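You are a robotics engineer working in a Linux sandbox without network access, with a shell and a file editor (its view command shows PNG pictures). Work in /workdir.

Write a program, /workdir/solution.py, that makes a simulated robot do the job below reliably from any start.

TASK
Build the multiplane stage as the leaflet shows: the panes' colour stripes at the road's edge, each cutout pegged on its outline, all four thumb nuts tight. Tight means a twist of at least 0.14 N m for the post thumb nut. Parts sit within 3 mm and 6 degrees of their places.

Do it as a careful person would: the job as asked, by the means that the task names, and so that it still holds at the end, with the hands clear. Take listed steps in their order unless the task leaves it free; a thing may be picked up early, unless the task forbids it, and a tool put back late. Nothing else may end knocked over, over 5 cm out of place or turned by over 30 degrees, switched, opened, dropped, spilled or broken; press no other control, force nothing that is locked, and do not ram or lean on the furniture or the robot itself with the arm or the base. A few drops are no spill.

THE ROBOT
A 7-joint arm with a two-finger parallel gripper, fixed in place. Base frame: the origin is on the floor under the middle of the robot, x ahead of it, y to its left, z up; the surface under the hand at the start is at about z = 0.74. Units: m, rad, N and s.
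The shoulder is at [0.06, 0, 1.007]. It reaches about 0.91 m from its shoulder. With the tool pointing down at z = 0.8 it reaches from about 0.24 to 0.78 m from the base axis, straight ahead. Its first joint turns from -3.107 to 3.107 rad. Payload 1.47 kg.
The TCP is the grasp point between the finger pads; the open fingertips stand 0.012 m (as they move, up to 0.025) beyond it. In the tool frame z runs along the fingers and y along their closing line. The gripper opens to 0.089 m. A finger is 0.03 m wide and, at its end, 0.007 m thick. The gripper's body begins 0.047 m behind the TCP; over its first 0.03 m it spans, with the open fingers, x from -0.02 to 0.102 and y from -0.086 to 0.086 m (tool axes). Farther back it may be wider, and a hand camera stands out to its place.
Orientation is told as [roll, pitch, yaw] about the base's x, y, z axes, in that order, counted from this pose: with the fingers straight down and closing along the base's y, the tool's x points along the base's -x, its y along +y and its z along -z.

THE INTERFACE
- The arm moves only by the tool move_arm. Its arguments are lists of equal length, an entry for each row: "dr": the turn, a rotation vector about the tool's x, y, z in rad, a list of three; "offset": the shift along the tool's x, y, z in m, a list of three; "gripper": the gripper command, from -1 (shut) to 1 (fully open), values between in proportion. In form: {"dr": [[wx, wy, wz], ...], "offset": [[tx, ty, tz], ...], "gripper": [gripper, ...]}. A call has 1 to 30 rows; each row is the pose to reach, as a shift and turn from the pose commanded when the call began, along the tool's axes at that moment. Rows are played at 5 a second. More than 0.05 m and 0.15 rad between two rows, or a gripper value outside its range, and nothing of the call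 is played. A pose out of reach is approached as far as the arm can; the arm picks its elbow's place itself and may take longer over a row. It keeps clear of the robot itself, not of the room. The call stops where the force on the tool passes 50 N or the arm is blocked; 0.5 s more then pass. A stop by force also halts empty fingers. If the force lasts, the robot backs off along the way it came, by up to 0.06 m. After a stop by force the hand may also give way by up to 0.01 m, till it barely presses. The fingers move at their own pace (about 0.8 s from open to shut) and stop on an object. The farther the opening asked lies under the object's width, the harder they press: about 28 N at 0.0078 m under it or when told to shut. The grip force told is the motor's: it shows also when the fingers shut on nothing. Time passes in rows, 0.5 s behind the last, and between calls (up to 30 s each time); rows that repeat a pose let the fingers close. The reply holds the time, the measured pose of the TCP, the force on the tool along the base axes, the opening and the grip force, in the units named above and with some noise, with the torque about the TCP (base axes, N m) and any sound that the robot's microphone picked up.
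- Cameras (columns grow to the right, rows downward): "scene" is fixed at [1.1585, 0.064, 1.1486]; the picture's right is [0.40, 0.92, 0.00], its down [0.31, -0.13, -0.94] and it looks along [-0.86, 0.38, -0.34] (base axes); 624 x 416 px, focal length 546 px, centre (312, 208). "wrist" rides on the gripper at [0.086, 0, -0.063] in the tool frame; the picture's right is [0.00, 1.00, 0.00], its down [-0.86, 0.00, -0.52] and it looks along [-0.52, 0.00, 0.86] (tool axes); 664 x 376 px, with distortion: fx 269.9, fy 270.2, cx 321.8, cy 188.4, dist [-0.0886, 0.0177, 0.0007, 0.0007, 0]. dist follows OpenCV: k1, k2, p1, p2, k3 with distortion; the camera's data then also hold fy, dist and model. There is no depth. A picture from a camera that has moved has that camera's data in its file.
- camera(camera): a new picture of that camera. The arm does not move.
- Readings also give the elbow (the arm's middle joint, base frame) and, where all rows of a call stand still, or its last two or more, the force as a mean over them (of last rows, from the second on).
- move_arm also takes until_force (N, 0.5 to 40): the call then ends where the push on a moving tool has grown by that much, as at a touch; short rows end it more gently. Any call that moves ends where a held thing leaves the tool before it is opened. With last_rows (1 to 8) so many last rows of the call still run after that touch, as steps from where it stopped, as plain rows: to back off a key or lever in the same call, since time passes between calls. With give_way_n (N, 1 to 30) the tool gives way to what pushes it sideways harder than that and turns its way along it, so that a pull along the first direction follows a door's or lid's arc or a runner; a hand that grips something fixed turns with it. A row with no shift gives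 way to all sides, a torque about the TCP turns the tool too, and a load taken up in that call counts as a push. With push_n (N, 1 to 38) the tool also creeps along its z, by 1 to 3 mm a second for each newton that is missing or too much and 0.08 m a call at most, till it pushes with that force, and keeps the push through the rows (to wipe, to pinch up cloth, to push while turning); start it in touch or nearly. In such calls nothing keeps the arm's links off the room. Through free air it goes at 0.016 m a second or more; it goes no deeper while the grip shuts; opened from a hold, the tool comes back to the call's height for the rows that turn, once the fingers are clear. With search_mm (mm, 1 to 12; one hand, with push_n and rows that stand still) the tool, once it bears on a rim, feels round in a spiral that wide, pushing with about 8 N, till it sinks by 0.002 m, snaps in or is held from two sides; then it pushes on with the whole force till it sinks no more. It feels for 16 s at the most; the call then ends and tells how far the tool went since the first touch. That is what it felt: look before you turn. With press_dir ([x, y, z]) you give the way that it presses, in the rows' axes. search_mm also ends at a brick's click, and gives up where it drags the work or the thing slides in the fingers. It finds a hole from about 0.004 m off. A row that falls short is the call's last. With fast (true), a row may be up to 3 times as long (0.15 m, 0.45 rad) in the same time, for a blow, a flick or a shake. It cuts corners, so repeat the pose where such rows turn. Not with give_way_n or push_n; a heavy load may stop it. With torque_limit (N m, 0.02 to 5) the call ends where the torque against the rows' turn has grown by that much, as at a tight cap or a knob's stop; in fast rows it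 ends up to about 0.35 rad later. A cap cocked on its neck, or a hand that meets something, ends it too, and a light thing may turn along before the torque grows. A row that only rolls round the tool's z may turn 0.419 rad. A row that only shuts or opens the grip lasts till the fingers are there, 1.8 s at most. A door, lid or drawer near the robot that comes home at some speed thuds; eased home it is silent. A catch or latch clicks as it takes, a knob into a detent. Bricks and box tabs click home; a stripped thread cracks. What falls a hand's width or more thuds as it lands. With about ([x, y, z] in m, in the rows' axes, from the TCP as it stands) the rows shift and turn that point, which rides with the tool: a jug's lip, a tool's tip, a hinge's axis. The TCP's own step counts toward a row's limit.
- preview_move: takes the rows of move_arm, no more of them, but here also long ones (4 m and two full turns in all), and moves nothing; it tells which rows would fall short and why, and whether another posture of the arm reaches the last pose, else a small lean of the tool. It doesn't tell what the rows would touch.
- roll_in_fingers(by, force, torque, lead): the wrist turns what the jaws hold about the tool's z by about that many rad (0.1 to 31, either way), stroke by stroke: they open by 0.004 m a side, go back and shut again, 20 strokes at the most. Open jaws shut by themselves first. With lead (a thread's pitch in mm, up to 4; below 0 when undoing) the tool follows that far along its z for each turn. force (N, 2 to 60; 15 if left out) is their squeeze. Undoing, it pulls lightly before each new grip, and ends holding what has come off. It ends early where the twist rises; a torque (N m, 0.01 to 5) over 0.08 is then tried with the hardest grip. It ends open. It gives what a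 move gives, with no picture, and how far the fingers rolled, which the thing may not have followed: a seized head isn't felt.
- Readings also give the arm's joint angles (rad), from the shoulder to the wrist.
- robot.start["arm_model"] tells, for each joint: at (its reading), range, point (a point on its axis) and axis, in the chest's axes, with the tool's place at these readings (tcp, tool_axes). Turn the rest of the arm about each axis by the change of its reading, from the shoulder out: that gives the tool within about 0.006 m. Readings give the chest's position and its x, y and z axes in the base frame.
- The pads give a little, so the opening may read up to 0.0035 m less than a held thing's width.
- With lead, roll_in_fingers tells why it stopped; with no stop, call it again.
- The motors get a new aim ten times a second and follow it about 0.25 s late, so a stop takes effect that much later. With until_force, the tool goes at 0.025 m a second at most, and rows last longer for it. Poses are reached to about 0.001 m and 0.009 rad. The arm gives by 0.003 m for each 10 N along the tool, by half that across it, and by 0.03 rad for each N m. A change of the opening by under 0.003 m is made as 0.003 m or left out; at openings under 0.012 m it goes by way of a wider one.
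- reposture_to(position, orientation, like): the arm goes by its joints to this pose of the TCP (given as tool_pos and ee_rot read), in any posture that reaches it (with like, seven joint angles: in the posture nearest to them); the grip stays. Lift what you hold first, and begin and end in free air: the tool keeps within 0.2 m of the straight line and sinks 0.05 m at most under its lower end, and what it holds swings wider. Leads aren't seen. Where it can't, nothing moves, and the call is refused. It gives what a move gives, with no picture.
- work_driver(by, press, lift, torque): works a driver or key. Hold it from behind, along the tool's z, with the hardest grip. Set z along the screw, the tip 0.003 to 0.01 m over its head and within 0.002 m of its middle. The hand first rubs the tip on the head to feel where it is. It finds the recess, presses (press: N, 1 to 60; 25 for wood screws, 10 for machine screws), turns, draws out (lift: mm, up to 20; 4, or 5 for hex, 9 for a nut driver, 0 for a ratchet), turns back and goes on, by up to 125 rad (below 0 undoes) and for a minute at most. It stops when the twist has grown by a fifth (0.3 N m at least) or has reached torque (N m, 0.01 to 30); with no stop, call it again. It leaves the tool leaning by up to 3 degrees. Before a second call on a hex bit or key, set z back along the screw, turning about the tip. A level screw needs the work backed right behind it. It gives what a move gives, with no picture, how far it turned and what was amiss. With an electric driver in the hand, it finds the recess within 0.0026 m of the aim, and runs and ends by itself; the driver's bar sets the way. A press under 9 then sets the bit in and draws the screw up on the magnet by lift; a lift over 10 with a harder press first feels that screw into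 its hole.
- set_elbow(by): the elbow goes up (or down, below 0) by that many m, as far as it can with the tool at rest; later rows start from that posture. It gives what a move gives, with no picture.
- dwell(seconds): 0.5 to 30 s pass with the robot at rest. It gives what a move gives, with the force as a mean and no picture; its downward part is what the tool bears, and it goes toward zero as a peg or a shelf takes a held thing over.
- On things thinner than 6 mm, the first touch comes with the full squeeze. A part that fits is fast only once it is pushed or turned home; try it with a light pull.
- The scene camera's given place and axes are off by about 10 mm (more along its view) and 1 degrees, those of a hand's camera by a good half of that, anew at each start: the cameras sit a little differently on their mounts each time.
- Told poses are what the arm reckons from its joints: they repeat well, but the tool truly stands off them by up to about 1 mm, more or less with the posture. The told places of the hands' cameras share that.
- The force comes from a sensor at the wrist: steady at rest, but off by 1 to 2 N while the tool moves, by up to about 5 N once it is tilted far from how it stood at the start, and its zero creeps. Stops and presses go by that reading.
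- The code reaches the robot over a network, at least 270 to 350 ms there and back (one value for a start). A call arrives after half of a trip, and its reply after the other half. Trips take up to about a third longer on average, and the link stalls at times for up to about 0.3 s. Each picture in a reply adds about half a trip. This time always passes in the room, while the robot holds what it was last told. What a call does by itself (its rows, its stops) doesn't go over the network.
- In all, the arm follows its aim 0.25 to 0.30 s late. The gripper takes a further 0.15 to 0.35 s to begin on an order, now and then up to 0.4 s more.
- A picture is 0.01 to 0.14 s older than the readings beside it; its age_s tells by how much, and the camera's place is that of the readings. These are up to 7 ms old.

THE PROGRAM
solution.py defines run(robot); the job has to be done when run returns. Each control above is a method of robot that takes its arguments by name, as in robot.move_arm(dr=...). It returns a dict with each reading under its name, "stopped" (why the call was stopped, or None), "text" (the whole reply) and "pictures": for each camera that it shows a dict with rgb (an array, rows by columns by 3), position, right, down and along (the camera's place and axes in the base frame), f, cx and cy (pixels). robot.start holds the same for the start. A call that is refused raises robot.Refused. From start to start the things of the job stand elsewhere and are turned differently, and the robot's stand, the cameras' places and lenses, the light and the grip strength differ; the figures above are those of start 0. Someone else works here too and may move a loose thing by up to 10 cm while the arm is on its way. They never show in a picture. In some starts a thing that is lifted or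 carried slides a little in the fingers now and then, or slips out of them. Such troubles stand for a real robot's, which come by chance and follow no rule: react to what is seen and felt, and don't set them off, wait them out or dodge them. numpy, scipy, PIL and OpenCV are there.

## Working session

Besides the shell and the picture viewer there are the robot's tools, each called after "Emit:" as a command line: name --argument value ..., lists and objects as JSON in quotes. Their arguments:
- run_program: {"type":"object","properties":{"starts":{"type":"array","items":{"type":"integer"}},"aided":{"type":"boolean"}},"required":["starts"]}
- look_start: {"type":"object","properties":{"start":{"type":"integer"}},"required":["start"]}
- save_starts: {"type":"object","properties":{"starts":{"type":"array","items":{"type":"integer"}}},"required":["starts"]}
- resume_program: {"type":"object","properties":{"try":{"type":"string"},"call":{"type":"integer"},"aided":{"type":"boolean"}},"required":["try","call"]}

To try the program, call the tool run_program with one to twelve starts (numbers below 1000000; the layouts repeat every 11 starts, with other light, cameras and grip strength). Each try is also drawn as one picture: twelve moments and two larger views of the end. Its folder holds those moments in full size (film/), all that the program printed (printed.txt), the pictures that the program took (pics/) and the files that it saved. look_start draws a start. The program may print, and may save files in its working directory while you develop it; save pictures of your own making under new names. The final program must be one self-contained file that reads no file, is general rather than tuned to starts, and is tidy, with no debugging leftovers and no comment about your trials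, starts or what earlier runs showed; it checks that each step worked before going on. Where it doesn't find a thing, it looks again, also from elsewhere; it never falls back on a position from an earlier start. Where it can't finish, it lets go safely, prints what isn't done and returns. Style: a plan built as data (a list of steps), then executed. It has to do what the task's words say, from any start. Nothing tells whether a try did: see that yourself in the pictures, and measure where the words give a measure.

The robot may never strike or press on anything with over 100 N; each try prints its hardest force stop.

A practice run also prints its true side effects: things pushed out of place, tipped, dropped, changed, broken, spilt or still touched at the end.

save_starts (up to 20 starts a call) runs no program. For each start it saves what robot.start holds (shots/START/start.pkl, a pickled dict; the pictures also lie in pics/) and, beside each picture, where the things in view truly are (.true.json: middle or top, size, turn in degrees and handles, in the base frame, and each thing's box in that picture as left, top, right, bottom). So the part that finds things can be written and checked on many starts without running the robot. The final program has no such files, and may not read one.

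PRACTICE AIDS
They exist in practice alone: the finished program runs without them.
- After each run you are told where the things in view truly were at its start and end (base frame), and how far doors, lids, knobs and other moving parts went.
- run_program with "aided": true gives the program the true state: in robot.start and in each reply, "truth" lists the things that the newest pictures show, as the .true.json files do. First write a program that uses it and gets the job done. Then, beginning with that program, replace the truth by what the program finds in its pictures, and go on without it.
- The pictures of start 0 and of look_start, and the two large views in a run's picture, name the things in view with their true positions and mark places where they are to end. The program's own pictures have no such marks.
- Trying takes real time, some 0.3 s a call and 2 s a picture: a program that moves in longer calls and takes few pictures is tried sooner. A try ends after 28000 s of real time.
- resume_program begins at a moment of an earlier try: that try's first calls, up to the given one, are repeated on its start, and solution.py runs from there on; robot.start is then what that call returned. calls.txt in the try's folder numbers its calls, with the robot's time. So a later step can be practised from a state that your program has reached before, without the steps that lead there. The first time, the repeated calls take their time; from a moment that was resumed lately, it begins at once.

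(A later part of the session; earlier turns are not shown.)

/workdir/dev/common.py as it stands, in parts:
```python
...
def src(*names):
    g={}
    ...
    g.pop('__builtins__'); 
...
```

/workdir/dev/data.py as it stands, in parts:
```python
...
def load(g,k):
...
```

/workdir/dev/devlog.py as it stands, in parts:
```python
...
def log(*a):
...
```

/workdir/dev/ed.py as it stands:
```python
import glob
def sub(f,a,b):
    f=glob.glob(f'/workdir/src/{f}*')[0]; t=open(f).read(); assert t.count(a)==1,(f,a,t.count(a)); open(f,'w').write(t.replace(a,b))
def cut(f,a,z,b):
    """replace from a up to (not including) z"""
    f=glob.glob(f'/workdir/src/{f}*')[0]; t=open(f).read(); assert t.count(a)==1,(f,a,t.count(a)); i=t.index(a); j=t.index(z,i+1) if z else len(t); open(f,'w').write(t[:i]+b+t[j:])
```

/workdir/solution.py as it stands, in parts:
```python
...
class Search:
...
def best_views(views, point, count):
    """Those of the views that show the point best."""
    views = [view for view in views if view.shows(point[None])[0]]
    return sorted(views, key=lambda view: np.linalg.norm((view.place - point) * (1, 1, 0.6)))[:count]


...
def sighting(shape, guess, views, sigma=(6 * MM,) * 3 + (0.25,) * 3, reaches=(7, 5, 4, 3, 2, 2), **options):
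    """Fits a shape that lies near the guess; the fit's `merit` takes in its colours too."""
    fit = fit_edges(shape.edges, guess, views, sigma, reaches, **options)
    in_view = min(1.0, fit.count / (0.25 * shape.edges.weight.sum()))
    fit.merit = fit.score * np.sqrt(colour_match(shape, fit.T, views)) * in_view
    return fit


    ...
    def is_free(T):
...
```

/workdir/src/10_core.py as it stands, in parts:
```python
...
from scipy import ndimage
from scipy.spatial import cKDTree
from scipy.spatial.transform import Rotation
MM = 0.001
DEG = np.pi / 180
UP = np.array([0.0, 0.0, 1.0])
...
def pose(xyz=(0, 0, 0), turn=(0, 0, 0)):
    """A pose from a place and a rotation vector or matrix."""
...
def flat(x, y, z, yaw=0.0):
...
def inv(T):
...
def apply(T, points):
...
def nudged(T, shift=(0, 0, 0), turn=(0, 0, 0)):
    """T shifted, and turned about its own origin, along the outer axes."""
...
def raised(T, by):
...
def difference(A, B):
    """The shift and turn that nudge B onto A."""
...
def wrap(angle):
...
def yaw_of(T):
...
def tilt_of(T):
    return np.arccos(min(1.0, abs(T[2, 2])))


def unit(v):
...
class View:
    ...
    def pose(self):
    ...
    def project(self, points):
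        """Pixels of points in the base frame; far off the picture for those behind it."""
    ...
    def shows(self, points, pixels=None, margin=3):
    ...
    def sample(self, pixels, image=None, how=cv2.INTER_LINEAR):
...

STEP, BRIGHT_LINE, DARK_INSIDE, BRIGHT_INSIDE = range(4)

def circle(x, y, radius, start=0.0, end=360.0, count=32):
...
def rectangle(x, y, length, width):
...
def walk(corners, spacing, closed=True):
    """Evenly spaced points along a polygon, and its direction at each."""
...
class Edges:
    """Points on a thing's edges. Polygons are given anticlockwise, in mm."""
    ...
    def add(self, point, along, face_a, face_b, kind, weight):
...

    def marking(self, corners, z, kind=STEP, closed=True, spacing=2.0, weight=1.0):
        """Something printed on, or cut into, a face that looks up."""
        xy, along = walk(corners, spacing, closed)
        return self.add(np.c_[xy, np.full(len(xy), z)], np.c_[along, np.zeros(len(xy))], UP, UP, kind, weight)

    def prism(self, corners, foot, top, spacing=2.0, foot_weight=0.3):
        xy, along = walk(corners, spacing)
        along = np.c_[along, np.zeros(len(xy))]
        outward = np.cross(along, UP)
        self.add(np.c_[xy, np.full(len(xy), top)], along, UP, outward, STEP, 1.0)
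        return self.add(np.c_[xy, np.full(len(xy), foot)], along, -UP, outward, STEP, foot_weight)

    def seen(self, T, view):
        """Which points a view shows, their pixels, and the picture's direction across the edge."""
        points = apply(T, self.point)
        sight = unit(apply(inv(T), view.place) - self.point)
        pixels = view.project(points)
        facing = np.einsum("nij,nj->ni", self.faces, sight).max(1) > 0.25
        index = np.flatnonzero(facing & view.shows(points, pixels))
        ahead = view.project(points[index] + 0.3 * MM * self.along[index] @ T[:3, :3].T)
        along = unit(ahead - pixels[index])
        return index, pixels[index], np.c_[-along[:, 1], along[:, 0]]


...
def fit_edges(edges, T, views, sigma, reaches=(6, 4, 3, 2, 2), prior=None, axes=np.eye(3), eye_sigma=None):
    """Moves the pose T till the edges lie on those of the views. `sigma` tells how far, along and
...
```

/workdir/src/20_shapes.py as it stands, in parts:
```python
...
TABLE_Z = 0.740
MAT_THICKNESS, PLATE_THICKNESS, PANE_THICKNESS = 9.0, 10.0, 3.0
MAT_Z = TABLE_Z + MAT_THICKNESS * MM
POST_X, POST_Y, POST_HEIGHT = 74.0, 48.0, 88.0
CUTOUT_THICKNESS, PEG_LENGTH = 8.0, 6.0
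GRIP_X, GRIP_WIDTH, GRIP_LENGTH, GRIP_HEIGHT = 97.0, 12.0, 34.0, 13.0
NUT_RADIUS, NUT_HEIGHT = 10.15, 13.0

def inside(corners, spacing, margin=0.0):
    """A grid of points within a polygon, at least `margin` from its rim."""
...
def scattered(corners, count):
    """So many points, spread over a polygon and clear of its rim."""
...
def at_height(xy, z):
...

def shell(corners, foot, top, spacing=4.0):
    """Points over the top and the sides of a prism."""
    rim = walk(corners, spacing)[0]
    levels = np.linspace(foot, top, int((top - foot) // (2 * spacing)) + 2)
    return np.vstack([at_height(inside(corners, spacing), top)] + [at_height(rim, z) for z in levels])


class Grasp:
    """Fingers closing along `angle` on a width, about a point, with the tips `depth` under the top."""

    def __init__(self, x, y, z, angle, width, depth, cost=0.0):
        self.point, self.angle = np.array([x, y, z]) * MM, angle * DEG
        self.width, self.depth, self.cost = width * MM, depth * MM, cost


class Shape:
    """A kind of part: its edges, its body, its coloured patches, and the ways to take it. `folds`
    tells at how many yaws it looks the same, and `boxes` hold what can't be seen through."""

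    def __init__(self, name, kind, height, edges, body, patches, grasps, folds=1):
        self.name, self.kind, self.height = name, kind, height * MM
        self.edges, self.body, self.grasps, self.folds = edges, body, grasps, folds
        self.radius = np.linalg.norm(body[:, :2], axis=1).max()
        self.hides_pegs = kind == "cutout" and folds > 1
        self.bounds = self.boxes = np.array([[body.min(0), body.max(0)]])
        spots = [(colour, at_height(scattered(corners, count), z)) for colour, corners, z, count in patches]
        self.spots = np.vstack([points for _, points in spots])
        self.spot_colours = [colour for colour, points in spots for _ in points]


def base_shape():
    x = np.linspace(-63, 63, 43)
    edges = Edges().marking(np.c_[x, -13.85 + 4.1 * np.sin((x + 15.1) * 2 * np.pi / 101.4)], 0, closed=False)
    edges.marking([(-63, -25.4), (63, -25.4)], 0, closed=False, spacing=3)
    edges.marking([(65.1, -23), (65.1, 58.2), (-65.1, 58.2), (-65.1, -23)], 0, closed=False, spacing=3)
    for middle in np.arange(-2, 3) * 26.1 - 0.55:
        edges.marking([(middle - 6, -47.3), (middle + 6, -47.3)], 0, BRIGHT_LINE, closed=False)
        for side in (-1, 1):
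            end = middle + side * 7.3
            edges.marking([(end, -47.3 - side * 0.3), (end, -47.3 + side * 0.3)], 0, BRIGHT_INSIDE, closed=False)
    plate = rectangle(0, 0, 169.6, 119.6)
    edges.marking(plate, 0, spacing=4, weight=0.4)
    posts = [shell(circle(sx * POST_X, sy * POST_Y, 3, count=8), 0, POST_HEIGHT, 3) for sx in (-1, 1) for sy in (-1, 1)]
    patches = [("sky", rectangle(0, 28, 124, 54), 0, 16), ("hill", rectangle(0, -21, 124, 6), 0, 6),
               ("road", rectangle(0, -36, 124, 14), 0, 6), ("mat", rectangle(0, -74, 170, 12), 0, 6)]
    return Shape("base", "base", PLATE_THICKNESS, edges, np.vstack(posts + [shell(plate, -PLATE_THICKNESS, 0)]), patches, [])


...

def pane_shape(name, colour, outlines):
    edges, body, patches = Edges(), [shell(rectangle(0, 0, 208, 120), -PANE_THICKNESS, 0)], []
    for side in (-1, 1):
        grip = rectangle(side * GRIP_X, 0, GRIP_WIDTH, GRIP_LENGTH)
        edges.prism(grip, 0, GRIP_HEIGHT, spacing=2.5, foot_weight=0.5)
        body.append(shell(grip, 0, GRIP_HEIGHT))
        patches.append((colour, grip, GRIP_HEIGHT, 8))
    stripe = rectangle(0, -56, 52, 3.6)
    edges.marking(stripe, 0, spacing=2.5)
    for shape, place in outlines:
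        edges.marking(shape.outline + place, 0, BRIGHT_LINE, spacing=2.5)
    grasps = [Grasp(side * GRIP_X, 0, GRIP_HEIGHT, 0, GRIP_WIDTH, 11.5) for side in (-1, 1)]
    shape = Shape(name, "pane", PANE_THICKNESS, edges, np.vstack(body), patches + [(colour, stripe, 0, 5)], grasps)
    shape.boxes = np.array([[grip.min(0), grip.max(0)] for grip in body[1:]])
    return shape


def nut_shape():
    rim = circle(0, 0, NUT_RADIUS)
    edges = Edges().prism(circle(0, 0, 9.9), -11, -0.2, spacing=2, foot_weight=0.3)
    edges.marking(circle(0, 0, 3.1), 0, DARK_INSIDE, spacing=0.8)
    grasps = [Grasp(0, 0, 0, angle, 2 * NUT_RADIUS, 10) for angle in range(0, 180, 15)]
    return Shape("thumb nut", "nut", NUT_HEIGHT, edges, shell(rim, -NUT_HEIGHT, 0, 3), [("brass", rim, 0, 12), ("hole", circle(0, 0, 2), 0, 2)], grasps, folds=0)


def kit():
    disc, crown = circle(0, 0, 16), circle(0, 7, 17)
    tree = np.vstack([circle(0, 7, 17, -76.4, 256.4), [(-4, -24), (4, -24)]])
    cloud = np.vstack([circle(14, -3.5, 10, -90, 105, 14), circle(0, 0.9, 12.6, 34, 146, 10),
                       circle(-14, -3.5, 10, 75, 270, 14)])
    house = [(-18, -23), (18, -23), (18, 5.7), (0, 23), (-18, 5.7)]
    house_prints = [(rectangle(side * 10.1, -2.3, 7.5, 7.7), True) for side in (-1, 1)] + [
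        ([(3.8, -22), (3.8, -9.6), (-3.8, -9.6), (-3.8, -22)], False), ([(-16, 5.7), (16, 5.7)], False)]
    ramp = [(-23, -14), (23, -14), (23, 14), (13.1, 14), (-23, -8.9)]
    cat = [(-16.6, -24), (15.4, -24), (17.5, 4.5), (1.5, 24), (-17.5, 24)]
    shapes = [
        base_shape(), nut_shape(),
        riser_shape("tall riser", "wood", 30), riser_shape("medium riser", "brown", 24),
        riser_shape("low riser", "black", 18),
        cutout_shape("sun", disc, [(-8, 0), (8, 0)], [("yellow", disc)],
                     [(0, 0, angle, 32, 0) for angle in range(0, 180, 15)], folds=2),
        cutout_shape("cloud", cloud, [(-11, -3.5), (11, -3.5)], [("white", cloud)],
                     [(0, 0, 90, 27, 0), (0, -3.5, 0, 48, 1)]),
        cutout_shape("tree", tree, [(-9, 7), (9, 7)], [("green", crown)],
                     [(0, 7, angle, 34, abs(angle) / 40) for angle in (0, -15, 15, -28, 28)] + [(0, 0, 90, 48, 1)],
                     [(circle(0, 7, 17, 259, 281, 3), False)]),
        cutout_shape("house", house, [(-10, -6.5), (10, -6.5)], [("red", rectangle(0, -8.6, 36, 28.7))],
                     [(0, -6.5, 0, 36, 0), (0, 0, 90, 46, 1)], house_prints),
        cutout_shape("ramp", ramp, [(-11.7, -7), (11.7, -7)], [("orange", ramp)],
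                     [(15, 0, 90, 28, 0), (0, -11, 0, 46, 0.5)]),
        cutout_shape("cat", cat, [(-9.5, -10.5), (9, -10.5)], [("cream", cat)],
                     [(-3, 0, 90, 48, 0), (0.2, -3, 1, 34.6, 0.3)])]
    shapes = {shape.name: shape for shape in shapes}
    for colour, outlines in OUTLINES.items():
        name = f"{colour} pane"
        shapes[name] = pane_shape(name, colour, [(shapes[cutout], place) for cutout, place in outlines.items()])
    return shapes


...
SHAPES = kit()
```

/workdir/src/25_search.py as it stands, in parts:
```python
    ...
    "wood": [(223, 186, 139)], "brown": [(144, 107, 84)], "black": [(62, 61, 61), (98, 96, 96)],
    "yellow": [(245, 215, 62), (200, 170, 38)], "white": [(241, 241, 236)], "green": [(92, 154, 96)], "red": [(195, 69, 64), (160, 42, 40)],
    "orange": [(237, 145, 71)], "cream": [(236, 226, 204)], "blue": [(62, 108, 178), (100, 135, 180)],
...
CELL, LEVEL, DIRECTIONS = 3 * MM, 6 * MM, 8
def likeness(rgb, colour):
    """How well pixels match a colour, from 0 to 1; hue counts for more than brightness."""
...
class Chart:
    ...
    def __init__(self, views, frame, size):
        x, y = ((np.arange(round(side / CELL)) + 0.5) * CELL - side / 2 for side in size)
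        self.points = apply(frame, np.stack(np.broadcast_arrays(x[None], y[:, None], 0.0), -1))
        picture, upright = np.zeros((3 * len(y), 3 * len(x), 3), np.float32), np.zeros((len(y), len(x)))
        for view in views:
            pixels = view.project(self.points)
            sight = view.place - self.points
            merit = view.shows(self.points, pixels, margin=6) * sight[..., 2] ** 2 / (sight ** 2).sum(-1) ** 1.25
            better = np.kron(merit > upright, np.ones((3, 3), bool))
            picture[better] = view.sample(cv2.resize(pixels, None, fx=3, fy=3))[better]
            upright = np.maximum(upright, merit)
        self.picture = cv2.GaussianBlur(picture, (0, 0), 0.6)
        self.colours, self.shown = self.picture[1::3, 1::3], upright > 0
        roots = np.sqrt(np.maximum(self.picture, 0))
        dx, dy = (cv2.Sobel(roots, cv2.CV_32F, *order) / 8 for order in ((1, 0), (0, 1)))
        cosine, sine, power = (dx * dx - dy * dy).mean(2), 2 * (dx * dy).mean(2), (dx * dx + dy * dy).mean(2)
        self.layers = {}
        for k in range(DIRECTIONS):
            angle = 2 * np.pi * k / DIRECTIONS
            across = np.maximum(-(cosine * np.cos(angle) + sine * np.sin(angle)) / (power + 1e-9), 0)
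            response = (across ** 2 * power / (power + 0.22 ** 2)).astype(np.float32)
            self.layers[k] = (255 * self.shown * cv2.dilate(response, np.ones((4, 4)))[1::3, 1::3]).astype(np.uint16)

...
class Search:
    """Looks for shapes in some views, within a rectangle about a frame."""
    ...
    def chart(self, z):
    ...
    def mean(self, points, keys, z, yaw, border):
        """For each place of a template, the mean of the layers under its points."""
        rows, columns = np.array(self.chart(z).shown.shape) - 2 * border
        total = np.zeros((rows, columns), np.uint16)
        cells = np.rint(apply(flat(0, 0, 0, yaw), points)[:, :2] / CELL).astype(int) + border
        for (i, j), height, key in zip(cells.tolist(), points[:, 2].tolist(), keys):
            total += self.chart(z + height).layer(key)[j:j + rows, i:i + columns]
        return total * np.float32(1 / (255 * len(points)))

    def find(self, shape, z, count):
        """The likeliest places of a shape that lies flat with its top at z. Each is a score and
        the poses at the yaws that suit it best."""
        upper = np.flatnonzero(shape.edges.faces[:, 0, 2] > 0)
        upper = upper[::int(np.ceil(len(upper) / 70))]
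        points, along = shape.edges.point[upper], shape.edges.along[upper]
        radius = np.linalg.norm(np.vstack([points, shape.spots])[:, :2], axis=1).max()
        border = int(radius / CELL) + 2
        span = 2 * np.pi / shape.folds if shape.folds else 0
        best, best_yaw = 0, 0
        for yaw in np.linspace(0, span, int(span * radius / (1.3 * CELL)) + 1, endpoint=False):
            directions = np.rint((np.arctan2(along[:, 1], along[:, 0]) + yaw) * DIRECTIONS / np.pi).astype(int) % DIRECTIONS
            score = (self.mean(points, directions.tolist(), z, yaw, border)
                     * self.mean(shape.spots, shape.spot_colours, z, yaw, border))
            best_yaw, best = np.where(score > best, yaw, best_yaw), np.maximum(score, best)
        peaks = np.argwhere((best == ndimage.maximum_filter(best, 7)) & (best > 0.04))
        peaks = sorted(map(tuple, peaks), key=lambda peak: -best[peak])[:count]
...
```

View /workdir/tmp/a.png

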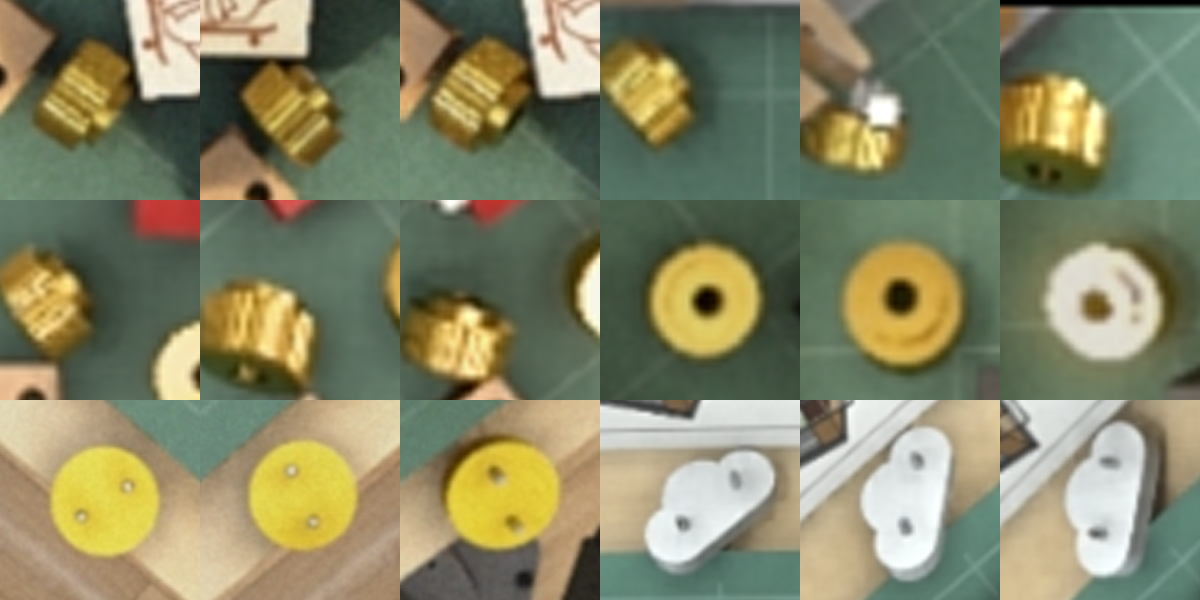

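```bash
cd /workdir; cp -r src tmp/src_ctx5; cd dev; cat > /tmp/e1.py <<'E'
from ed import *
sub('10','return np.arccos(min(1.0, abs(T[2, 2])))','return np.arccos(np.clip(T[2, 2], -1, 1))')
sub('10','STEP, BRIGHT_LINE, DARK_INSIDE, BRIGHT_INSIDE = range(4)','STEP, CONTOUR, BRIGHT_LINE, DARK_INSIDE, BRIGHT_INSIDE = range(5)')
cut('10','    def marking(','    def prism(','''    def marking(self, corners, z, kind=STEP, closed=True, spacing=2.0, weight=1.0, face=UP):
        """Something printed on, or cut into, a level face."""
        xy, along = walk(corners, spacing, closed)
        return self.add(np.c_[xy, np.full(len(xy), z)], np.c_[along, np.zeros(len(xy))], face, face, kind, weight)

    def uprights(self, xy, heights, face_a, face_b, kind, weight):
        """The corners of a prism or, as CONTOUR, the lines along which a round one may stand out."""
        for z in heights:
            self.add(np.c_[xy, np.full(len(xy), z)], UP, face_a, face_b, kind, weight)
        return self

''')
sub('10','''        facing = np.einsum("nij,nj->ni", self.faces, sight).max(1) > 0.25
        index = np.flatnonzero(facing & view.shows(points, pixels))
''','''        facing = np.einsum("nij,nj->ni", self.faces, sight).max(1)
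        facing = np.where(self.kind == CONTOUR, np.abs(facing) < 0.2, facing > 0.25)
        index = np.flatnonzero(facing & (np.abs((self.along * sight).sum(1)) < 0.87) & view.shows(points, pixels))
''')
cut('20','def shell(','def base_shape','''def shell(corners, foot, top, spacing=4.0):
    """Points over the surface of a prism."""
    rim = walk(corners, spacing)[0]
    levels = np.linspace(foot, top, int((top - foot) // (2 * spacing)) + 2)
    return np.vstack([at_height(inside(corners, spacing), z) for z in ([top, foot] if top - foot > 5 else [top])]
                     + [at_height(rim, z) for z in levels])


def patch(colour, corners, z, count, face=UP):
    """Spots of a colour on a level face, as (colour, point, normal)."""
    return [(colour, point, face) for point in at_height(scattered(corners, count), z)]


def coat(colour, corners, foot, top, spacing):
    """Spots of a colour on the sides and the underside of a prism."""
    xy, along = walk(corners, spacing)
    outward = np.cross(np.c_[along, np.zeros(len(xy))], UP)
    return list(zip(itertools.repeat(colour), at_height(xy, (foot + top) / 2), outward)) + patch(colour, corners, foot, 14, -UP)


def slanted(tilts, azimuths=range(0, 360, 30)):
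    """The directions of a part that point down when it is tilted so far towards these of its sides."""
    return [np.array([np.sin(t * DEG) * np.cos(a * DEG), np.sin(t * DEG) * np.sin(a * DEG), -np.cos(t * DEG)])
            for t in tilts for a in azimuths]


def priced(cost, downs):
    return [(cost, down) for down in downs]


def turned_over(thickness):
    return pose((0, 0, -thickness * MM), (0, np.pi, 0))


def blob(x, y, z, normal):
    """A peg or hole, as a mark that stands out from a ring about it."""
    return Mark(at_height(np.vstack([(x, y), circle(x, y, 6, count=8)]), z), normal, 0.45)


Mark = namedtuple("Mark", "points normal cone")
Handle = namedtuple("Handle", "point axis width cost")


class Grasp:
    """Fingers closing along `angle` on a width, about a point, with the tips `depth` under the top."""

    def __init__(self, x, y, z, angle, width, depth, cost=0.0):
        self.point, self.angle = np.array([x, y, z]) * MM, angle * DEG
        self.width, self.depth, self.cost = width * MM, depth * MM, cost

    def handle(self, z):
        return Handle(self.point + z * MM * UP, np.array([np.cos(self.angle), np.sin(self.angle), 0]), self.width, self.cost / 3)


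class Shape:
    """A kind of part: its edges, its body, its coloured spots, and its grasps from above. `folds`
    tells at how many yaws it looks the same, and `boxes` hold what can't be seen through.

    For a part that has fallen: it may lie with any of `downs` pointing down, of which `face_up`
    leave its face on top. Its `marks` tell a pose from its look-alike `twins`. Held by one of its
    `handles`, it can be turned and let go with one of the `rests` down, each at a cost."""

    def __init__(self, name, kind, height, edges, body, spots, grasps, folds=1):
        self.name, self.kind, self.height = name, kind, height * MM
        self.edges, self.body, self.grasps, self.folds = edges, body, grasps, folds
        self.spot_colours, self.spots, self.spot_normals = map(np.array, zip(*spots))
        self.radius = np.linalg.norm(body[:, :2], axis=1).max()
        self.hides_pegs = kind == "cutout" and folds > 1
        self.bounds = self.boxes = np.array([[body.min(0), body.max(0)]])
        self.hull = body[ConvexHull(body).vertices]
        self.face_up = self.downs = [-UP]
        self.marks, self.twins, self.handles, self.rests = [], [], [], []

    def middle(self, T):
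        return apply(T, self.bounds[0].mean(0))

    def upper_spots(self, T):
        """The places and colours of the spots that look up at this pose."""
        upper = self.spot_normals @ T[2, :3] > 0.55
        return apply(T, self.spots[upper]), self.spot_colours[upper]

    def lying(self, down):
        """The pose in which the shape rests on the plane z = 0 with this of its directions down."""
        T = pose(turn=unit(np.cross(down, -UP) + (0, 1e-9, 0)) * np.arccos(np.clip(-down[2], -1, 1)))
        return raised(T, -apply(T, self.hull)[:, 2].min())


''')
cut('20','    patches = [("sky"','def pane_shape','''    spots = (patch("sky", rectangle(0, 28, 124, 54), 0, 16) + patch("hill", rectangle(0, -21, 124, 6), 0, 6)
             + patch("road", rectangle(0, -36, 124, 14), 0, 6) + patch("mat", rectangle(0, -74, 170, 12), 0, 6))
    return Shape("base", "base", PLATE_THICKNESS, edges, np.vstack(posts + [shell(plate, -PLATE_THICKNESS, 0)]), spots, [])


def riser_shape(name, colour, height):
    bar, holes = rectangle(0, 0, 18, 118), [(0, -POST_Y), (0, POST_Y)]
    edges, signs = Edges().prism(bar, -height, 0, spacing=3), np.c_[np.sign(bar), np.zeros(4)]
    edges.uprights(bar, np.arange(-height + 1.5, 0, 3), signs * (1, 0, 0), signs * (0, 1, 0), STEP, 0.5)
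    spots = patch(colour, rectangle(0, 0, 16, 84), 0, 14) + coat(colour, bar, -height, 0, 6)
    for hole in holes:
        edges.marking(circle(*hole, 3.8), 0, DARK_INSIDE, spacing=1.2)
        edges.marking(circle(*hole, 3.8)[::-1], -height, DARK_INSIDE, spacing=1.2, face=-UP)
        spots += patch("hole", circle(*hole, 3), 0, 2)
    grasps = [Grasp(0, y, 0, 0, 18, 13, abs(y) / 15) for y in (0, -12, 12, -24, 24, -36, 36, -48, 48)]
    shape = Shape(name, "riser", height, edges, shell(bar, -height, 0), spots, grasps, folds=2)
    shape.downs = [-UP] + slanted([90], [0, 90])
    shape.marks = [blob(*hole, z, face) for hole in holes for z, face in ((-0.5, UP), (0.5 - height, -UP))]
    middle = flat(0, 0, -height / 2 * MM)
    shape.twins = [middle @ pose(turn=(0, turn * DEG, 0)) @ inv(middle) for turn in (90, -90)]
    shape.handles = [Handle(np.array([0, y, -height / 2]) * MM, axis, width * MM, 0.0) for y in (0, -20, 20, -36, 36, -48, 48)
                     for axis, width in ((np.array([1.0, 0, 0]), 18), (UP, height))]
    shape.rests = priced(0, [UP, -UP]) + priced(5, slanted([90], [90, 270]))
    return shape


def cutout_shape(name, colour, outline, pegs, grasps, sides, face=None, prints=(), folds=1):
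    """`sides` are the directions of the sides on which it can stand, `face` is the part of its outline that has its colour."""
    outline, pegs, height = np.asarray(outline, float), np.asarray(pegs, float), CUTOUT_THICKNESS + PEG_LENGTH
    edges = Edges().prism(outline, -CUTOUT_THICKNESS, 0, spacing=1.5, foot_weight=0.7)
    for corners, closed in prints:
        edges.marking(corners, 0, closed=closed, spacing=1.5)
    body = np.vstack([shell(outline, -CUTOUT_THICKNESS, 0, 3), at_height(pegs, -height), at_height(pegs, 3 - height)])
    spots = patch(colour, outline if face is None else face, 0, 20) + coat(colour, outline, -CUTOUT_THICKNESS, 0, 3)
    shape = Shape(name, "cutout", height, edges, body, spots,
                  [Grasp(x, y, 0, angle, width, 6, cost) for x, y, angle, width, cost in grasps], folds)
    shape.outline, shape.pegs = outline, pegs
    tipped = [slanted([np.arctan2(PEG_LENGTH, (side * (outline[:, 1] - pegs[0, 1])).max()) / DEG], [90 * side])[0] for side in (-1, 1)]
    shape.face_up = [-UP] + tipped
    shape.downs = shape.face_up + [UP] + slanted([90], sides)
    shape.marks = [blob(*peg, PEG_LENGTH / 2 - height, -UP) for peg in pegs]
    shape.twins = [turned_over(CUTOUT_THICKNESS)]
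    shape.handles = [grasp.handle(-5.3) for grasp in shape.grasps]
    if shape.hides_pegs:
        shape.twins = [T @ flat(0, 0, 0, yaw * DEG) for T in shape.twins + [np.eye(4)] for yaw in range(0, 180, 15)]
        sides = range(0, 360, 15)
    else:
        rim, along = walk(outline, 12)
        shape.handles += [Handle(point, UP, CUTOUT_THICKNESS * MM, 1.0)
                          for point in at_height(rim + 4 * along[:, ::-1] * (-1, 1), -CUTOUT_THICKNESS / 2)]
    shape.rests = (priced(0, tipped) + priced(0.3, [-UP]) + priced(0.5, slanted([20])) + priced(1.2, slanted([40]))
                   + priced(2, slanted([55])) + priced(3, slanted([65])) + priced(5, slanted([78], sides)) + priced(6, slanted([90], sides)))
    return shape


''')
cut('20','def pane_shape','def kit','''def pane_shape(name, colour, outlines):
    edges, body, spots = Edges(), [shell(rectangle(0, 0, 208, 120), -PANE_THICKNESS, 0)], []
    for side in (-1, 1):
        grip = rectangle(side * GRIP_X, 0, GRIP_WIDTH, GRIP_LENGTH)
        edges.prism(grip, 0, GRIP_HEIGHT, spacing=2.5, foot_weight=0.5)
        body.append(shell(grip, 0, GRIP_HEIGHT))
        spots += patch(colour, grip, GRIP_HEIGHT, 8)
    stripe = rectangle(0, -56, 52, 3.6)
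    edges.marking(stripe, 0, spacing=2.5)
    for shape, place in outlines:
        edges.marking(shape.outline + place, 0, BRIGHT_LINE, spacing=2.5)
    grasps = [Grasp(side * GRIP_X, 0, GRIP_HEIGHT, 0, GRIP_WIDTH, 11.5) for side in (-1, 1)]
    shape = Shape(name, "pane", PANE_THICKNESS, edges, np.vstack(body), spots + patch(colour, stripe, 0, 5), grasps)
    shape.boxes = np.array([[grip.min(0), grip.max(0)] for grip in body[1:]])
    return shape


def nut_shape():
    """A knurled wheel with a boss under it."""
    rim, boss, outward = circle(0, 0, NUT_RADIUS), circle(0, 0, BOSS_RADIUS, count=18), np.c_[circle(0, 0, 1, count=18), np.zeros(18)]
    edges = Edges().prism(circle(0, 0, 9.9), -10.4, -0.2, spacing=2, foot_weight=0.4)
    edges.marking(circle(0, 0, 3.1), 0, DARK_INSIDE, spacing=0.8)
    edges.marking(circle(0, 0, 3.1)[::-1], -NUT_HEIGHT, DARK_INSIDE, spacing=0.8, face=-UP)
    edges.uprights(9.9 * outward[:, :2], (-2, -5, -8), outward, outward, CONTOUR, 0.8)
    edges.add(np.c_[boss, np.full(18, -NUT_HEIGHT)], np.cross(UP, outward), *[unit(outward - 0.7 * UP)] * 2, STEP, 0.8)
    spots = patch("brass", rim, 0, 12) + patch("hole", circle(0, 0, 2), 0, 2) + coat("brass", rim, -10, 0, 2)
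    grasps = [Grasp(0, 0, 0, angle, 2 * NUT_RADIUS, 7) for angle in range(0, 180, 15)]
    body = np.vstack([shell(rim, -10, 0, 3), shell(boss, -NUT_HEIGHT, -10, 3)])
    shape = Shape("thumb nut", "nut", NUT_HEIGHT, edges, body, spots, grasps, folds=0)
    shape.downs = [-UP] + slanted([90], [90])
    shape.marks = [Mark(np.array([BOSS_RADIUS * out - 11.5 * UP, 8.6 * out - 10 * UP, 4.6 * out - NUT_HEIGHT * UP]) * MM, unit(out - UP), 0.9)
                   for out in outward]
    shape.twins = [turned_over(10), turned_over(NUT_HEIGHT)]
    shape.handles = [grasp.handle(-5) for grasp in grasps]
    shape.rests = priced(0, [-UP]) + sum((priced(cost, slanted([tilt], range(0, 360, 15))) for cost, tilt in ((1, 12), (2.5, 24), (6, 90))), [])
    return shape


''')
cut('20','        cutout_shape("sun"','    shapes = {shape.name','''        cutout_shape("sun", "yellow", disc, [(-8, 0), (8, 0)], [(0, 0, angle, 32, 0) for angle in range(0, 180, 15)], [90], folds=2),
        cutout_shape("cloud", "white", cloud, [(-11, -3.5), (11, -3.5)], [(0, 0, 90, 27, 0), (0, -3.5, 0, 48, 1)], [-90, 62, 118]),
        cutout_shape("tree", "green", tree, [(-9, 7), (9, 7)],
                     [(0, 7, angle, 34, abs(angle) / 40) for angle in (0, -15, 15, -28, 28)] + [(0, 0, 90, 48, 1)],
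                     [-26, -90, -154, 90], crown, [(circle(0, 7, 17, 259, 281, 3), False)]),
        cutout_shape("house", "red", house, [(-10, -6.5), (10, -6.5)], [(0, -6.5, 0, 36, 0), (0, 0, 90, 46, 1)],
                     [-90, 0, 46, 134, 180], rectangle(0, -8.6, 36, 28.7), house_prints),
        cutout_shape("ramp", "orange", ramp, [(-11.7, -7), (11.7, -7)], [(15, 0, 90, 28, 0), (0, -11, 0, 46, 0.5)], [-90, 0, 122]),
        cutout_shape("cat", "cream", cat, [(-9.5, -10.5), (9, -10.5)], [(-3, 0, 90, 48, 0), (0.2, -3, 1, 34.6, 0.3)], [-90, -4, 39, 90, 181])]
''')
sub('20','NUT_RADIUS, NUT_HEIGHT = 10.15, 13.0','NUT_RADIUS, NUT_HEIGHT, BOSS_RADIUS = 10.15, 13.0, 6.4')
sub('10','import cKDTree','import ConvexHull, cKDTree')
sub('25','"yellow": [(245, 215, 62), (200, 170, 38)], "white"','"yellow": [(245, 215, 62), (200, 170, 38), (240, 232, 128)],\n    "white"')
sub('25','''        self.picture = cv2.GaussianBlur(picture, (0, 0), 0.6)
        self.colours, self.shown = self.picture[1::3, 1::3], upright > 0
        roots = np.sqrt(np.maximum(self.picture, 0))''','''        picture = cv2.GaussianBlur(picture, (0, 0), 0.6)
        self.colours, self.shown = picture[1::3, 1::3].copy(), upright > 0
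        roots = np.sqrt(np.maximum(picture, 0))''')
cut('25','    def find(self',None,'''    def find(self, shape, down, ground, count):
        """The likeliest places of a shape that lies on this ground with this of its directions down, as (score, pose)."""
        lying, edges = shape.lying(down), shape.edges
        along, upward = edges.along @ lying[:3, :3].T, (edges.faces @ -down).max(1)
        upper = np.flatnonzero(np.where(edges.kind == CONTOUR, np.abs(upward) < 0.2, upward > 0.7) & (np.abs(along[:, 2]) < 0.7))
        upper = upper[::int(np.ceil(len(upper) / 70))]
        points, along = apply(lying, edges.point[upper]), along[upper]
        spots, colours = shape.upper_spots(lying)
        radius = np.linalg.norm(np.vstack([points, spots])[:, :2], axis=1).max()
        border = int(radius / CELL) + 2
        folds = shape.folds if abs(down[2]) > 0.99 else 1
        span = 2 * np.pi / folds if folds else 0
        best, best_yaw = 0, 0
        for yaw in np.linspace(0, span, int(span * radius / (1.3 * CELL)) + 1, endpoint=False):
            directions = np.rint((np.arctan2(along[:, 1], along[:, 0]) + yaw) * DIRECTIONS / np.pi).astype(int) % DIRECTIONS
            score = self.mean(points, directions.tolist(), ground, yaw, border) * self.mean(spots, colours.tolist(), ground, yaw, border)
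            best_yaw, best = np.where(score > best, yaw, best_yaw), np.maximum(score, best)
        peaks = np.argwhere((best == ndimage.maximum_filter(best, 7)) & (best > 0.04))
        peaks = sorted(map(tuple, peaks), key=lambda peak: -best[peak])[:count]
        places = self.chart(ground + points[0, 2]).points[border:, border:]
        return [(best[peak], flat(*places[peak][:2], ground, best_yaw[peak] + yaw_of(self.frame)) @ lying) for peak in peaks]
''')
sub('25','np.array(self.chart(z).shown.shape)','np.array(self.chart(z + points[0, 2]).shown.shape)')
E
python /tmp/e1.py; cat > ../src/27_judge.py <<'E'


# ---------------------------------------------------------------- judging what is seen

CLEAR, DOUBTFUL, FAINT = 0.55, 0.36, 0.2
FALLEN = 0.75


def best_views(views, point, count):
    """Those of the views that show the point best."""
    views = [view for view in views if view.shows(point[None])[0]]
    return sorted(views, key=lambda view: np.linalg.norm((view.place - point) * (1, 1, 0.6)))[:count]


def colour_match(shape, T, views):
    """How well the shape's spots have their colours at this pose, from 0 to 1."""
    (points, colours), matches = shape.upper_spots(T), []
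    for view in views if len(points) else []:
        pixels = view.project(points)
        rgb, shown = view.sample(pixels[None])[0], view.shows(points, pixels)
        matches += [likeness(rgb[shown & (colours == colour)], colour) for colour in set(colours)]
    matches = np.concatenate(matches) if matches else []
    return np.mean(matches) if len(matches) > 3 else 0.0


def marks_seen(shape, T, views):
    """How plainly the views show the marks that face them at this pose, from -1 to 1; 0 where none does."""
    play, evidence = MM * np.array([(0, 0, 0), (1, 0, 0), (-1, 0, 0), (0, 1, 0), (0, -1, 0)])[:, None], []
    for view, mark in itertools.product(views, shape.marks):
        points = apply(T, mark.points + play)
        if unit(view.place - points[0, 0]) @ T[:3, :3] @ mark.normal > mark.cone and view.shows(points[0, :1])[0]:
            logs = np.log(view.sample(view.project(points)) + 20)
            contrast = np.linalg.norm(logs[:, 1:] - logs[:, :1], axis=2).min(1).max()
            evidence.append(contrast ** 2 / (contrast ** 2 + 0.14 ** 2))
    return 2 * np.mean(evidence) - 1 if evidence else 0.0


def sighting(shape, guess, views, sigma=(6 * MM,) * 3 + (0.25,) * 3, reaches=(7, 5, 4, 3, 2, 2)):
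    """Fits a shape that lies near the guess; the fit's `merit` takes in its colours too."""
    fit = fit_edges(shape.edges, guess, views, sigma, reaches)
    in_view = min(1.0, fit.count / (0.2 * shape.edges.weight.sum()))
    fit.merit = fit.score * np.sqrt(colour_match(shape, fit.T, views)) * in_view
    return fit


def examine(shape, guess, views, tries):
    """The best fit of a shape about a guess. Till it is a clear one, it is shaken and fitted anew."""
    views, chance = best_views(views, guess[:3, 3], 3), np.random.default_rng(len(views))
    fits, turn = [sighting(shape, guess, views)], min(0.25, 6 * MM / shape.radius)
    for k in range(tries):
        fits = sorted(fits, key=lambda fit: -fit.merit)[:3]
        if fits[0].merit > CLEAR + 0.12 or fits[0].merit > CLEAR and k > tries / 4:
            break
        shaken = nudged(fits[k % len(fits)].T, chance.normal(0, 4 * MM, 3), chance.normal(0, turn, 3))
        fits.append(sighting(shape, shaken, views))
    return max(fits, key=lambda fit: fit.merit)


def overlaps(shape, T, parts):
    """Whether a shape at this pose would take up the room of any of the parts."""
    spots = shape.upper_spots(T)[0]
    return any(np.mean(cKDTree(apply(part.T, part.shape.spots)).query(spots)[0] < 6 * MM) > 0.4 for part in parts
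               if len(spots) and np.linalg.norm(part.T[:3, 3] - T[:3, 3]) < shape.radius + part.shape.radius)


def likely_places(search, shape, downs, grounds, count):
    places = [place for down in downs for ground in grounds for place in search.find(shape, down, ground, count)]
    return [T for _, T in sorted(places, key=lambda place: -place[0])]


def candidates(search, shape, downs, grounds, is_free):
    """Yields fits of a shape at free poses: the clear ones as they come, then the others, the best first."""
    places, unclear = likely_places(search, shape, downs, grounds, 10), []
    for count, tries in ((60, 2), (14, 30)):
        for T in itertools.islice(filter(is_free, places), count):
            fit = examine(shape, T, search.views, tries)
            if fit.merit > CLEAR and is_free(fit.T):
                yield fit
            else:
                unclear.append(fit)
        places = [fit.T for fit in sorted(unclear, key=lambda fit: -fit.merit)]
    for fit in sorted(unclear, key=lambda fit: -fit.merit):
        if fit.merit > FAINT and is_free(fit.T):
            yield fit


def scrutinise(search, shape, guess, grounds, is_free):
    """The best fit, in any posture, of a shape that close views show about a guess."""
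    def best(fits, count):
        fits = sorted((fit for fit in fits if is_free(fit.T)), key=lambda fit: -fit.merit * (1 + 0.25 * marks_seen(shape, fit.T, views)))
        return [fit for k, fit in enumerate(fits) if k == 0 or np.abs(difference(fit.T, fits[k - 1].T) / (2 * MM, 2 * MM, 2 * MM, 0.1, 0.1, 0.1)).max() > 1][:count]

    views = search.views
    places = [guess] + list(itertools.islice(filter(is_free, likely_places(search, shape, shape.downs, grounds, 2)), 30))
    fits = best([sighting(shape, T, views) for T in places], 5)
    fits = best([examine(shape, fit.T, views, 20) for fit in fits], 2)
    fits = best(fits + [sighting(shape, fit.T @ twin, views) for fit in fits for twin in shape.twins], 1)
    return fits[0] if fits else None


def resting(shape, T):
    """A fitted pose without a tilt that is only noise. A riser is the same either way up, and
    round parts get the axis that they are tipped about as their x."""
    if shape.kind == "riser" and T[2, 2] < 0:
        T = T @ turned_over(shape.height / MM)
    if tilt_of(T) < (0.2 if shape.kind == "nut" else 0.04):
        return flat(*T[:3, 3], yaw_of(T))
    if (shape.hides_pegs or shape.kind == "nut") and 0.2 < tilt_of(T) < np.pi - 0.2:
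        axis = np.cross(UP, T[:3, 2]) @ T[:3, :3]
        return T @ flat(0, 0, 0, wrap(2 * np.arctan2(axis[1], axis[0])) / 2)
    return T
E
cat > t_sur.py <<'E'
from data import *
import time
g=src('10','20','22','25','27'); globals().update(g)
Pt=namedtuple('Pt','shape T')
def centre(sh,T): return apply(T,(0,0,0.005 if sh.kind=='pane' else -sh.height/2))
for k in map(int,sys.argv[1:]):
    d=load(g,k); t=time.time(); V=[v for v in d['V'] if v.tag=='survey']
    frame=d['S']@flat(.04,-.07,0); se=Search(V,frame,(1.15,.6))
    ch=se.chart(.75); P=apply(inv(d['S']),ch.points); m=(abs(P[...,0])<.33)&(P[...,1]<.07)&(P[...,1]>-.2)&ch.shown
    mat=np.median(ch.colours[m],0); 
    for v in d['V']: v.image*=np.float32(334/mat.sum())
    se=Search(V,frame,(1.15,.6)); res={}; line=[]; taken=[]
    for name,sh in sorted(SHAPES.items(),key=lambda i:-i[1].radius):
        if name=='base': continue
        n={'riser':2,'nut':4}.get(sh.kind,1)
        gr=[MAT_Z+.008] if sh.kind=='pane' else [MAT_Z+MM,TABLE_Z+MM]
        tr=[t_ for t_ in d['things'] if t_['name']==name]; fs=[]
        for f in candidates(se,sh,sh.face_up,gr,lambda T: not overlaps(sh,T,taken)):
            taken.append(Pt(sh,f.T)); t_=min(tr,key=lambda t_:np.linalg.norm(centre(sh,f.T)-t_['centre'])); e=np.linalg.norm(centre(sh,f.T)-t_['centre'])
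            fs.append((f.merit,f.score,0,e,f.T,tilt_of(f.T)/DEG-t_['tilt'],wrap((yaw_of(f.T)-t_['yaw']*DEG)*sh.folds)/DEG/max(sh.folds,1)))
            if len(fs)==n: break
        res[name]=[resting(sh,f[4]) for f in fs]
        line.append(name[:2]+':'+','.join('%d'%(f[0]*100)+('' if sh.kind=='nut' or (f[3]<.0035 and abs(f[5])<4.5 and (abs(f[6])<4 or name=='sun')) else '!(%d,%d,%d)'%(f[3]*1000,f[5],f[6])) for i,f in enumerate(fs))+'?'*(n-len(fs)))
    print(k,round(time.time()-t),' '.join(line),flush=True)
    pickle.dump((res,mat),open(f'/workdir/tmp/sur{k}.pkl','wb'))
E
(python t_sur.py 22 23 24 25 26 27 & python t_sur.py 28 29 30 31 32; wait)
```

```text
Traceback (most recent call last):
  File "/tmp/e1.py", line 1, in <module>
    from ed import *
ModuleNotFoundError: No module named 'ed'
Traceback (most recent call last):
  File "/workdir/dev/t_sur.py", line 7, in <module>
    d=load(g,k); t=time.time(); V=[v for v in d['V'] if v.tag=='survey']
  File "/workdir/dev/data.py", line 5, in load
    v=g['View'](p,d['eye']); v.tool=v.told@g['inv'](g['MOUNT']); v=v.hidden_by(v.tool,np.vstack([g['finger_boxes'](op+.001),g['BODY_BOXES'][:1]])); v.tag=tag; V.append(v)
                                                    ~^^^^^^^^^
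KeyError: 'MOUNT'
Traceback (most recent call last):
  File "/workdir/dev/t_sur.py", line 7, in <module>
    d=load(g,k); t=time.time(); V=[v for v in d['V'] if v.tag=='survey']
  File "/workdir/dev/data.py", line 5, in load
    v=g['View'](p,d['eye']); v.tool=v.told@g['inv'](g['MOUNT']); v=v.hidden_by(v.tool,np.vstack([g['finger_boxes'](op+.001),g['BODY_BOXES'][:1]])); v.tag=tag; V.append(v)
                                                    ~^^^^^^^^^
KeyError: 'MOUNT'
```

```bash
cd /workdir/dev; export OMP_NUM_THREADS=1 OPENBLAS_NUM_THREADS=1; PYTHONPATH=. python /tmp/e1.py; sed -i "s/src('10','20','22','25','27')/src('10','20','22','25','27','30')/" t_sur.py; (python t_sur.py 22 23 24 25 26 27 & python t_sur.py 28 29 30 31 32; wait)
```

```text
22 5 bl:70 gr:66 pu:72 ta:82,85 me:74,74 lo:76,69 ca:86 ho:67 ra:87 cl:91 tr:72 su:83 th:70,72,68,73
23 10 bl:70 gr:62 pu:71 ta:70,62 me:72,70 lo:66,65 ca:70 ho:66 ra:66 cl:77 tr:56!(1,0,-10) su:79 th:60,67,59,54
24 5 bl:74 gr:67 pu:68 ta:81,79 me:80,75 lo:71,66 ca:83 ho:63 ra:85 cl:89 tr:77 su:77 th:71,63,71,70
28 33 bl:68 gr:53 pu:68 ta:72,72 me:65,65 lo:52,52 ca:78 ho:56 ra:89 cl:81 tr:65 su:66 th:64,66,64,58
29 6 bl:71 gr:66 pu:72 ta:70,67 me:75,73 lo:69,59 ca:78 ho:61 ra:86 cl:84 tr:75 su:65 th:65,68,71,65
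25 21 bl:62 gr:58 pu:62 ta:65,61 me:61,59 lo:56,55 ca:73 ho:49 ra:76 cl:72 tr:70 su:68 th:55,55,55,54
30 4 bl:70 gr:66 pu:65 ta:79,63 me:72,69 lo:64,65 ca:87 ho:66 ra:88 cl:88 tr:66 su:87 th:73,67,62,70
26 4 bl:72 gr:65 pu:73 ta:79,71 me:77,80 lo:71,65 ca:83 ho:69 ra:90 cl:93 tr:78 su:70 th:67,74,73,73
31 5 bl:72 gr:62 pu:69 ta:80,67 me:68,69 lo:72,63 ca:83 ho:66 ra:85 cl:91 tr:72 su:79 th:75,71,69,71
27 4 bl:72 gr:55 pu:71 ta:73,71 me:68,75 lo:64,62 ca:78 ho:64 ra:85 cl:77 tr:72 su:76 th:63,61,58,58
32 6 bl:75 gr:65 pu:73 ta:78,75 me:80,77 lo:60,67 ca:79 ho:65 ra:89 cl:90 tr:76 su:81 th:70,69,67,71
```

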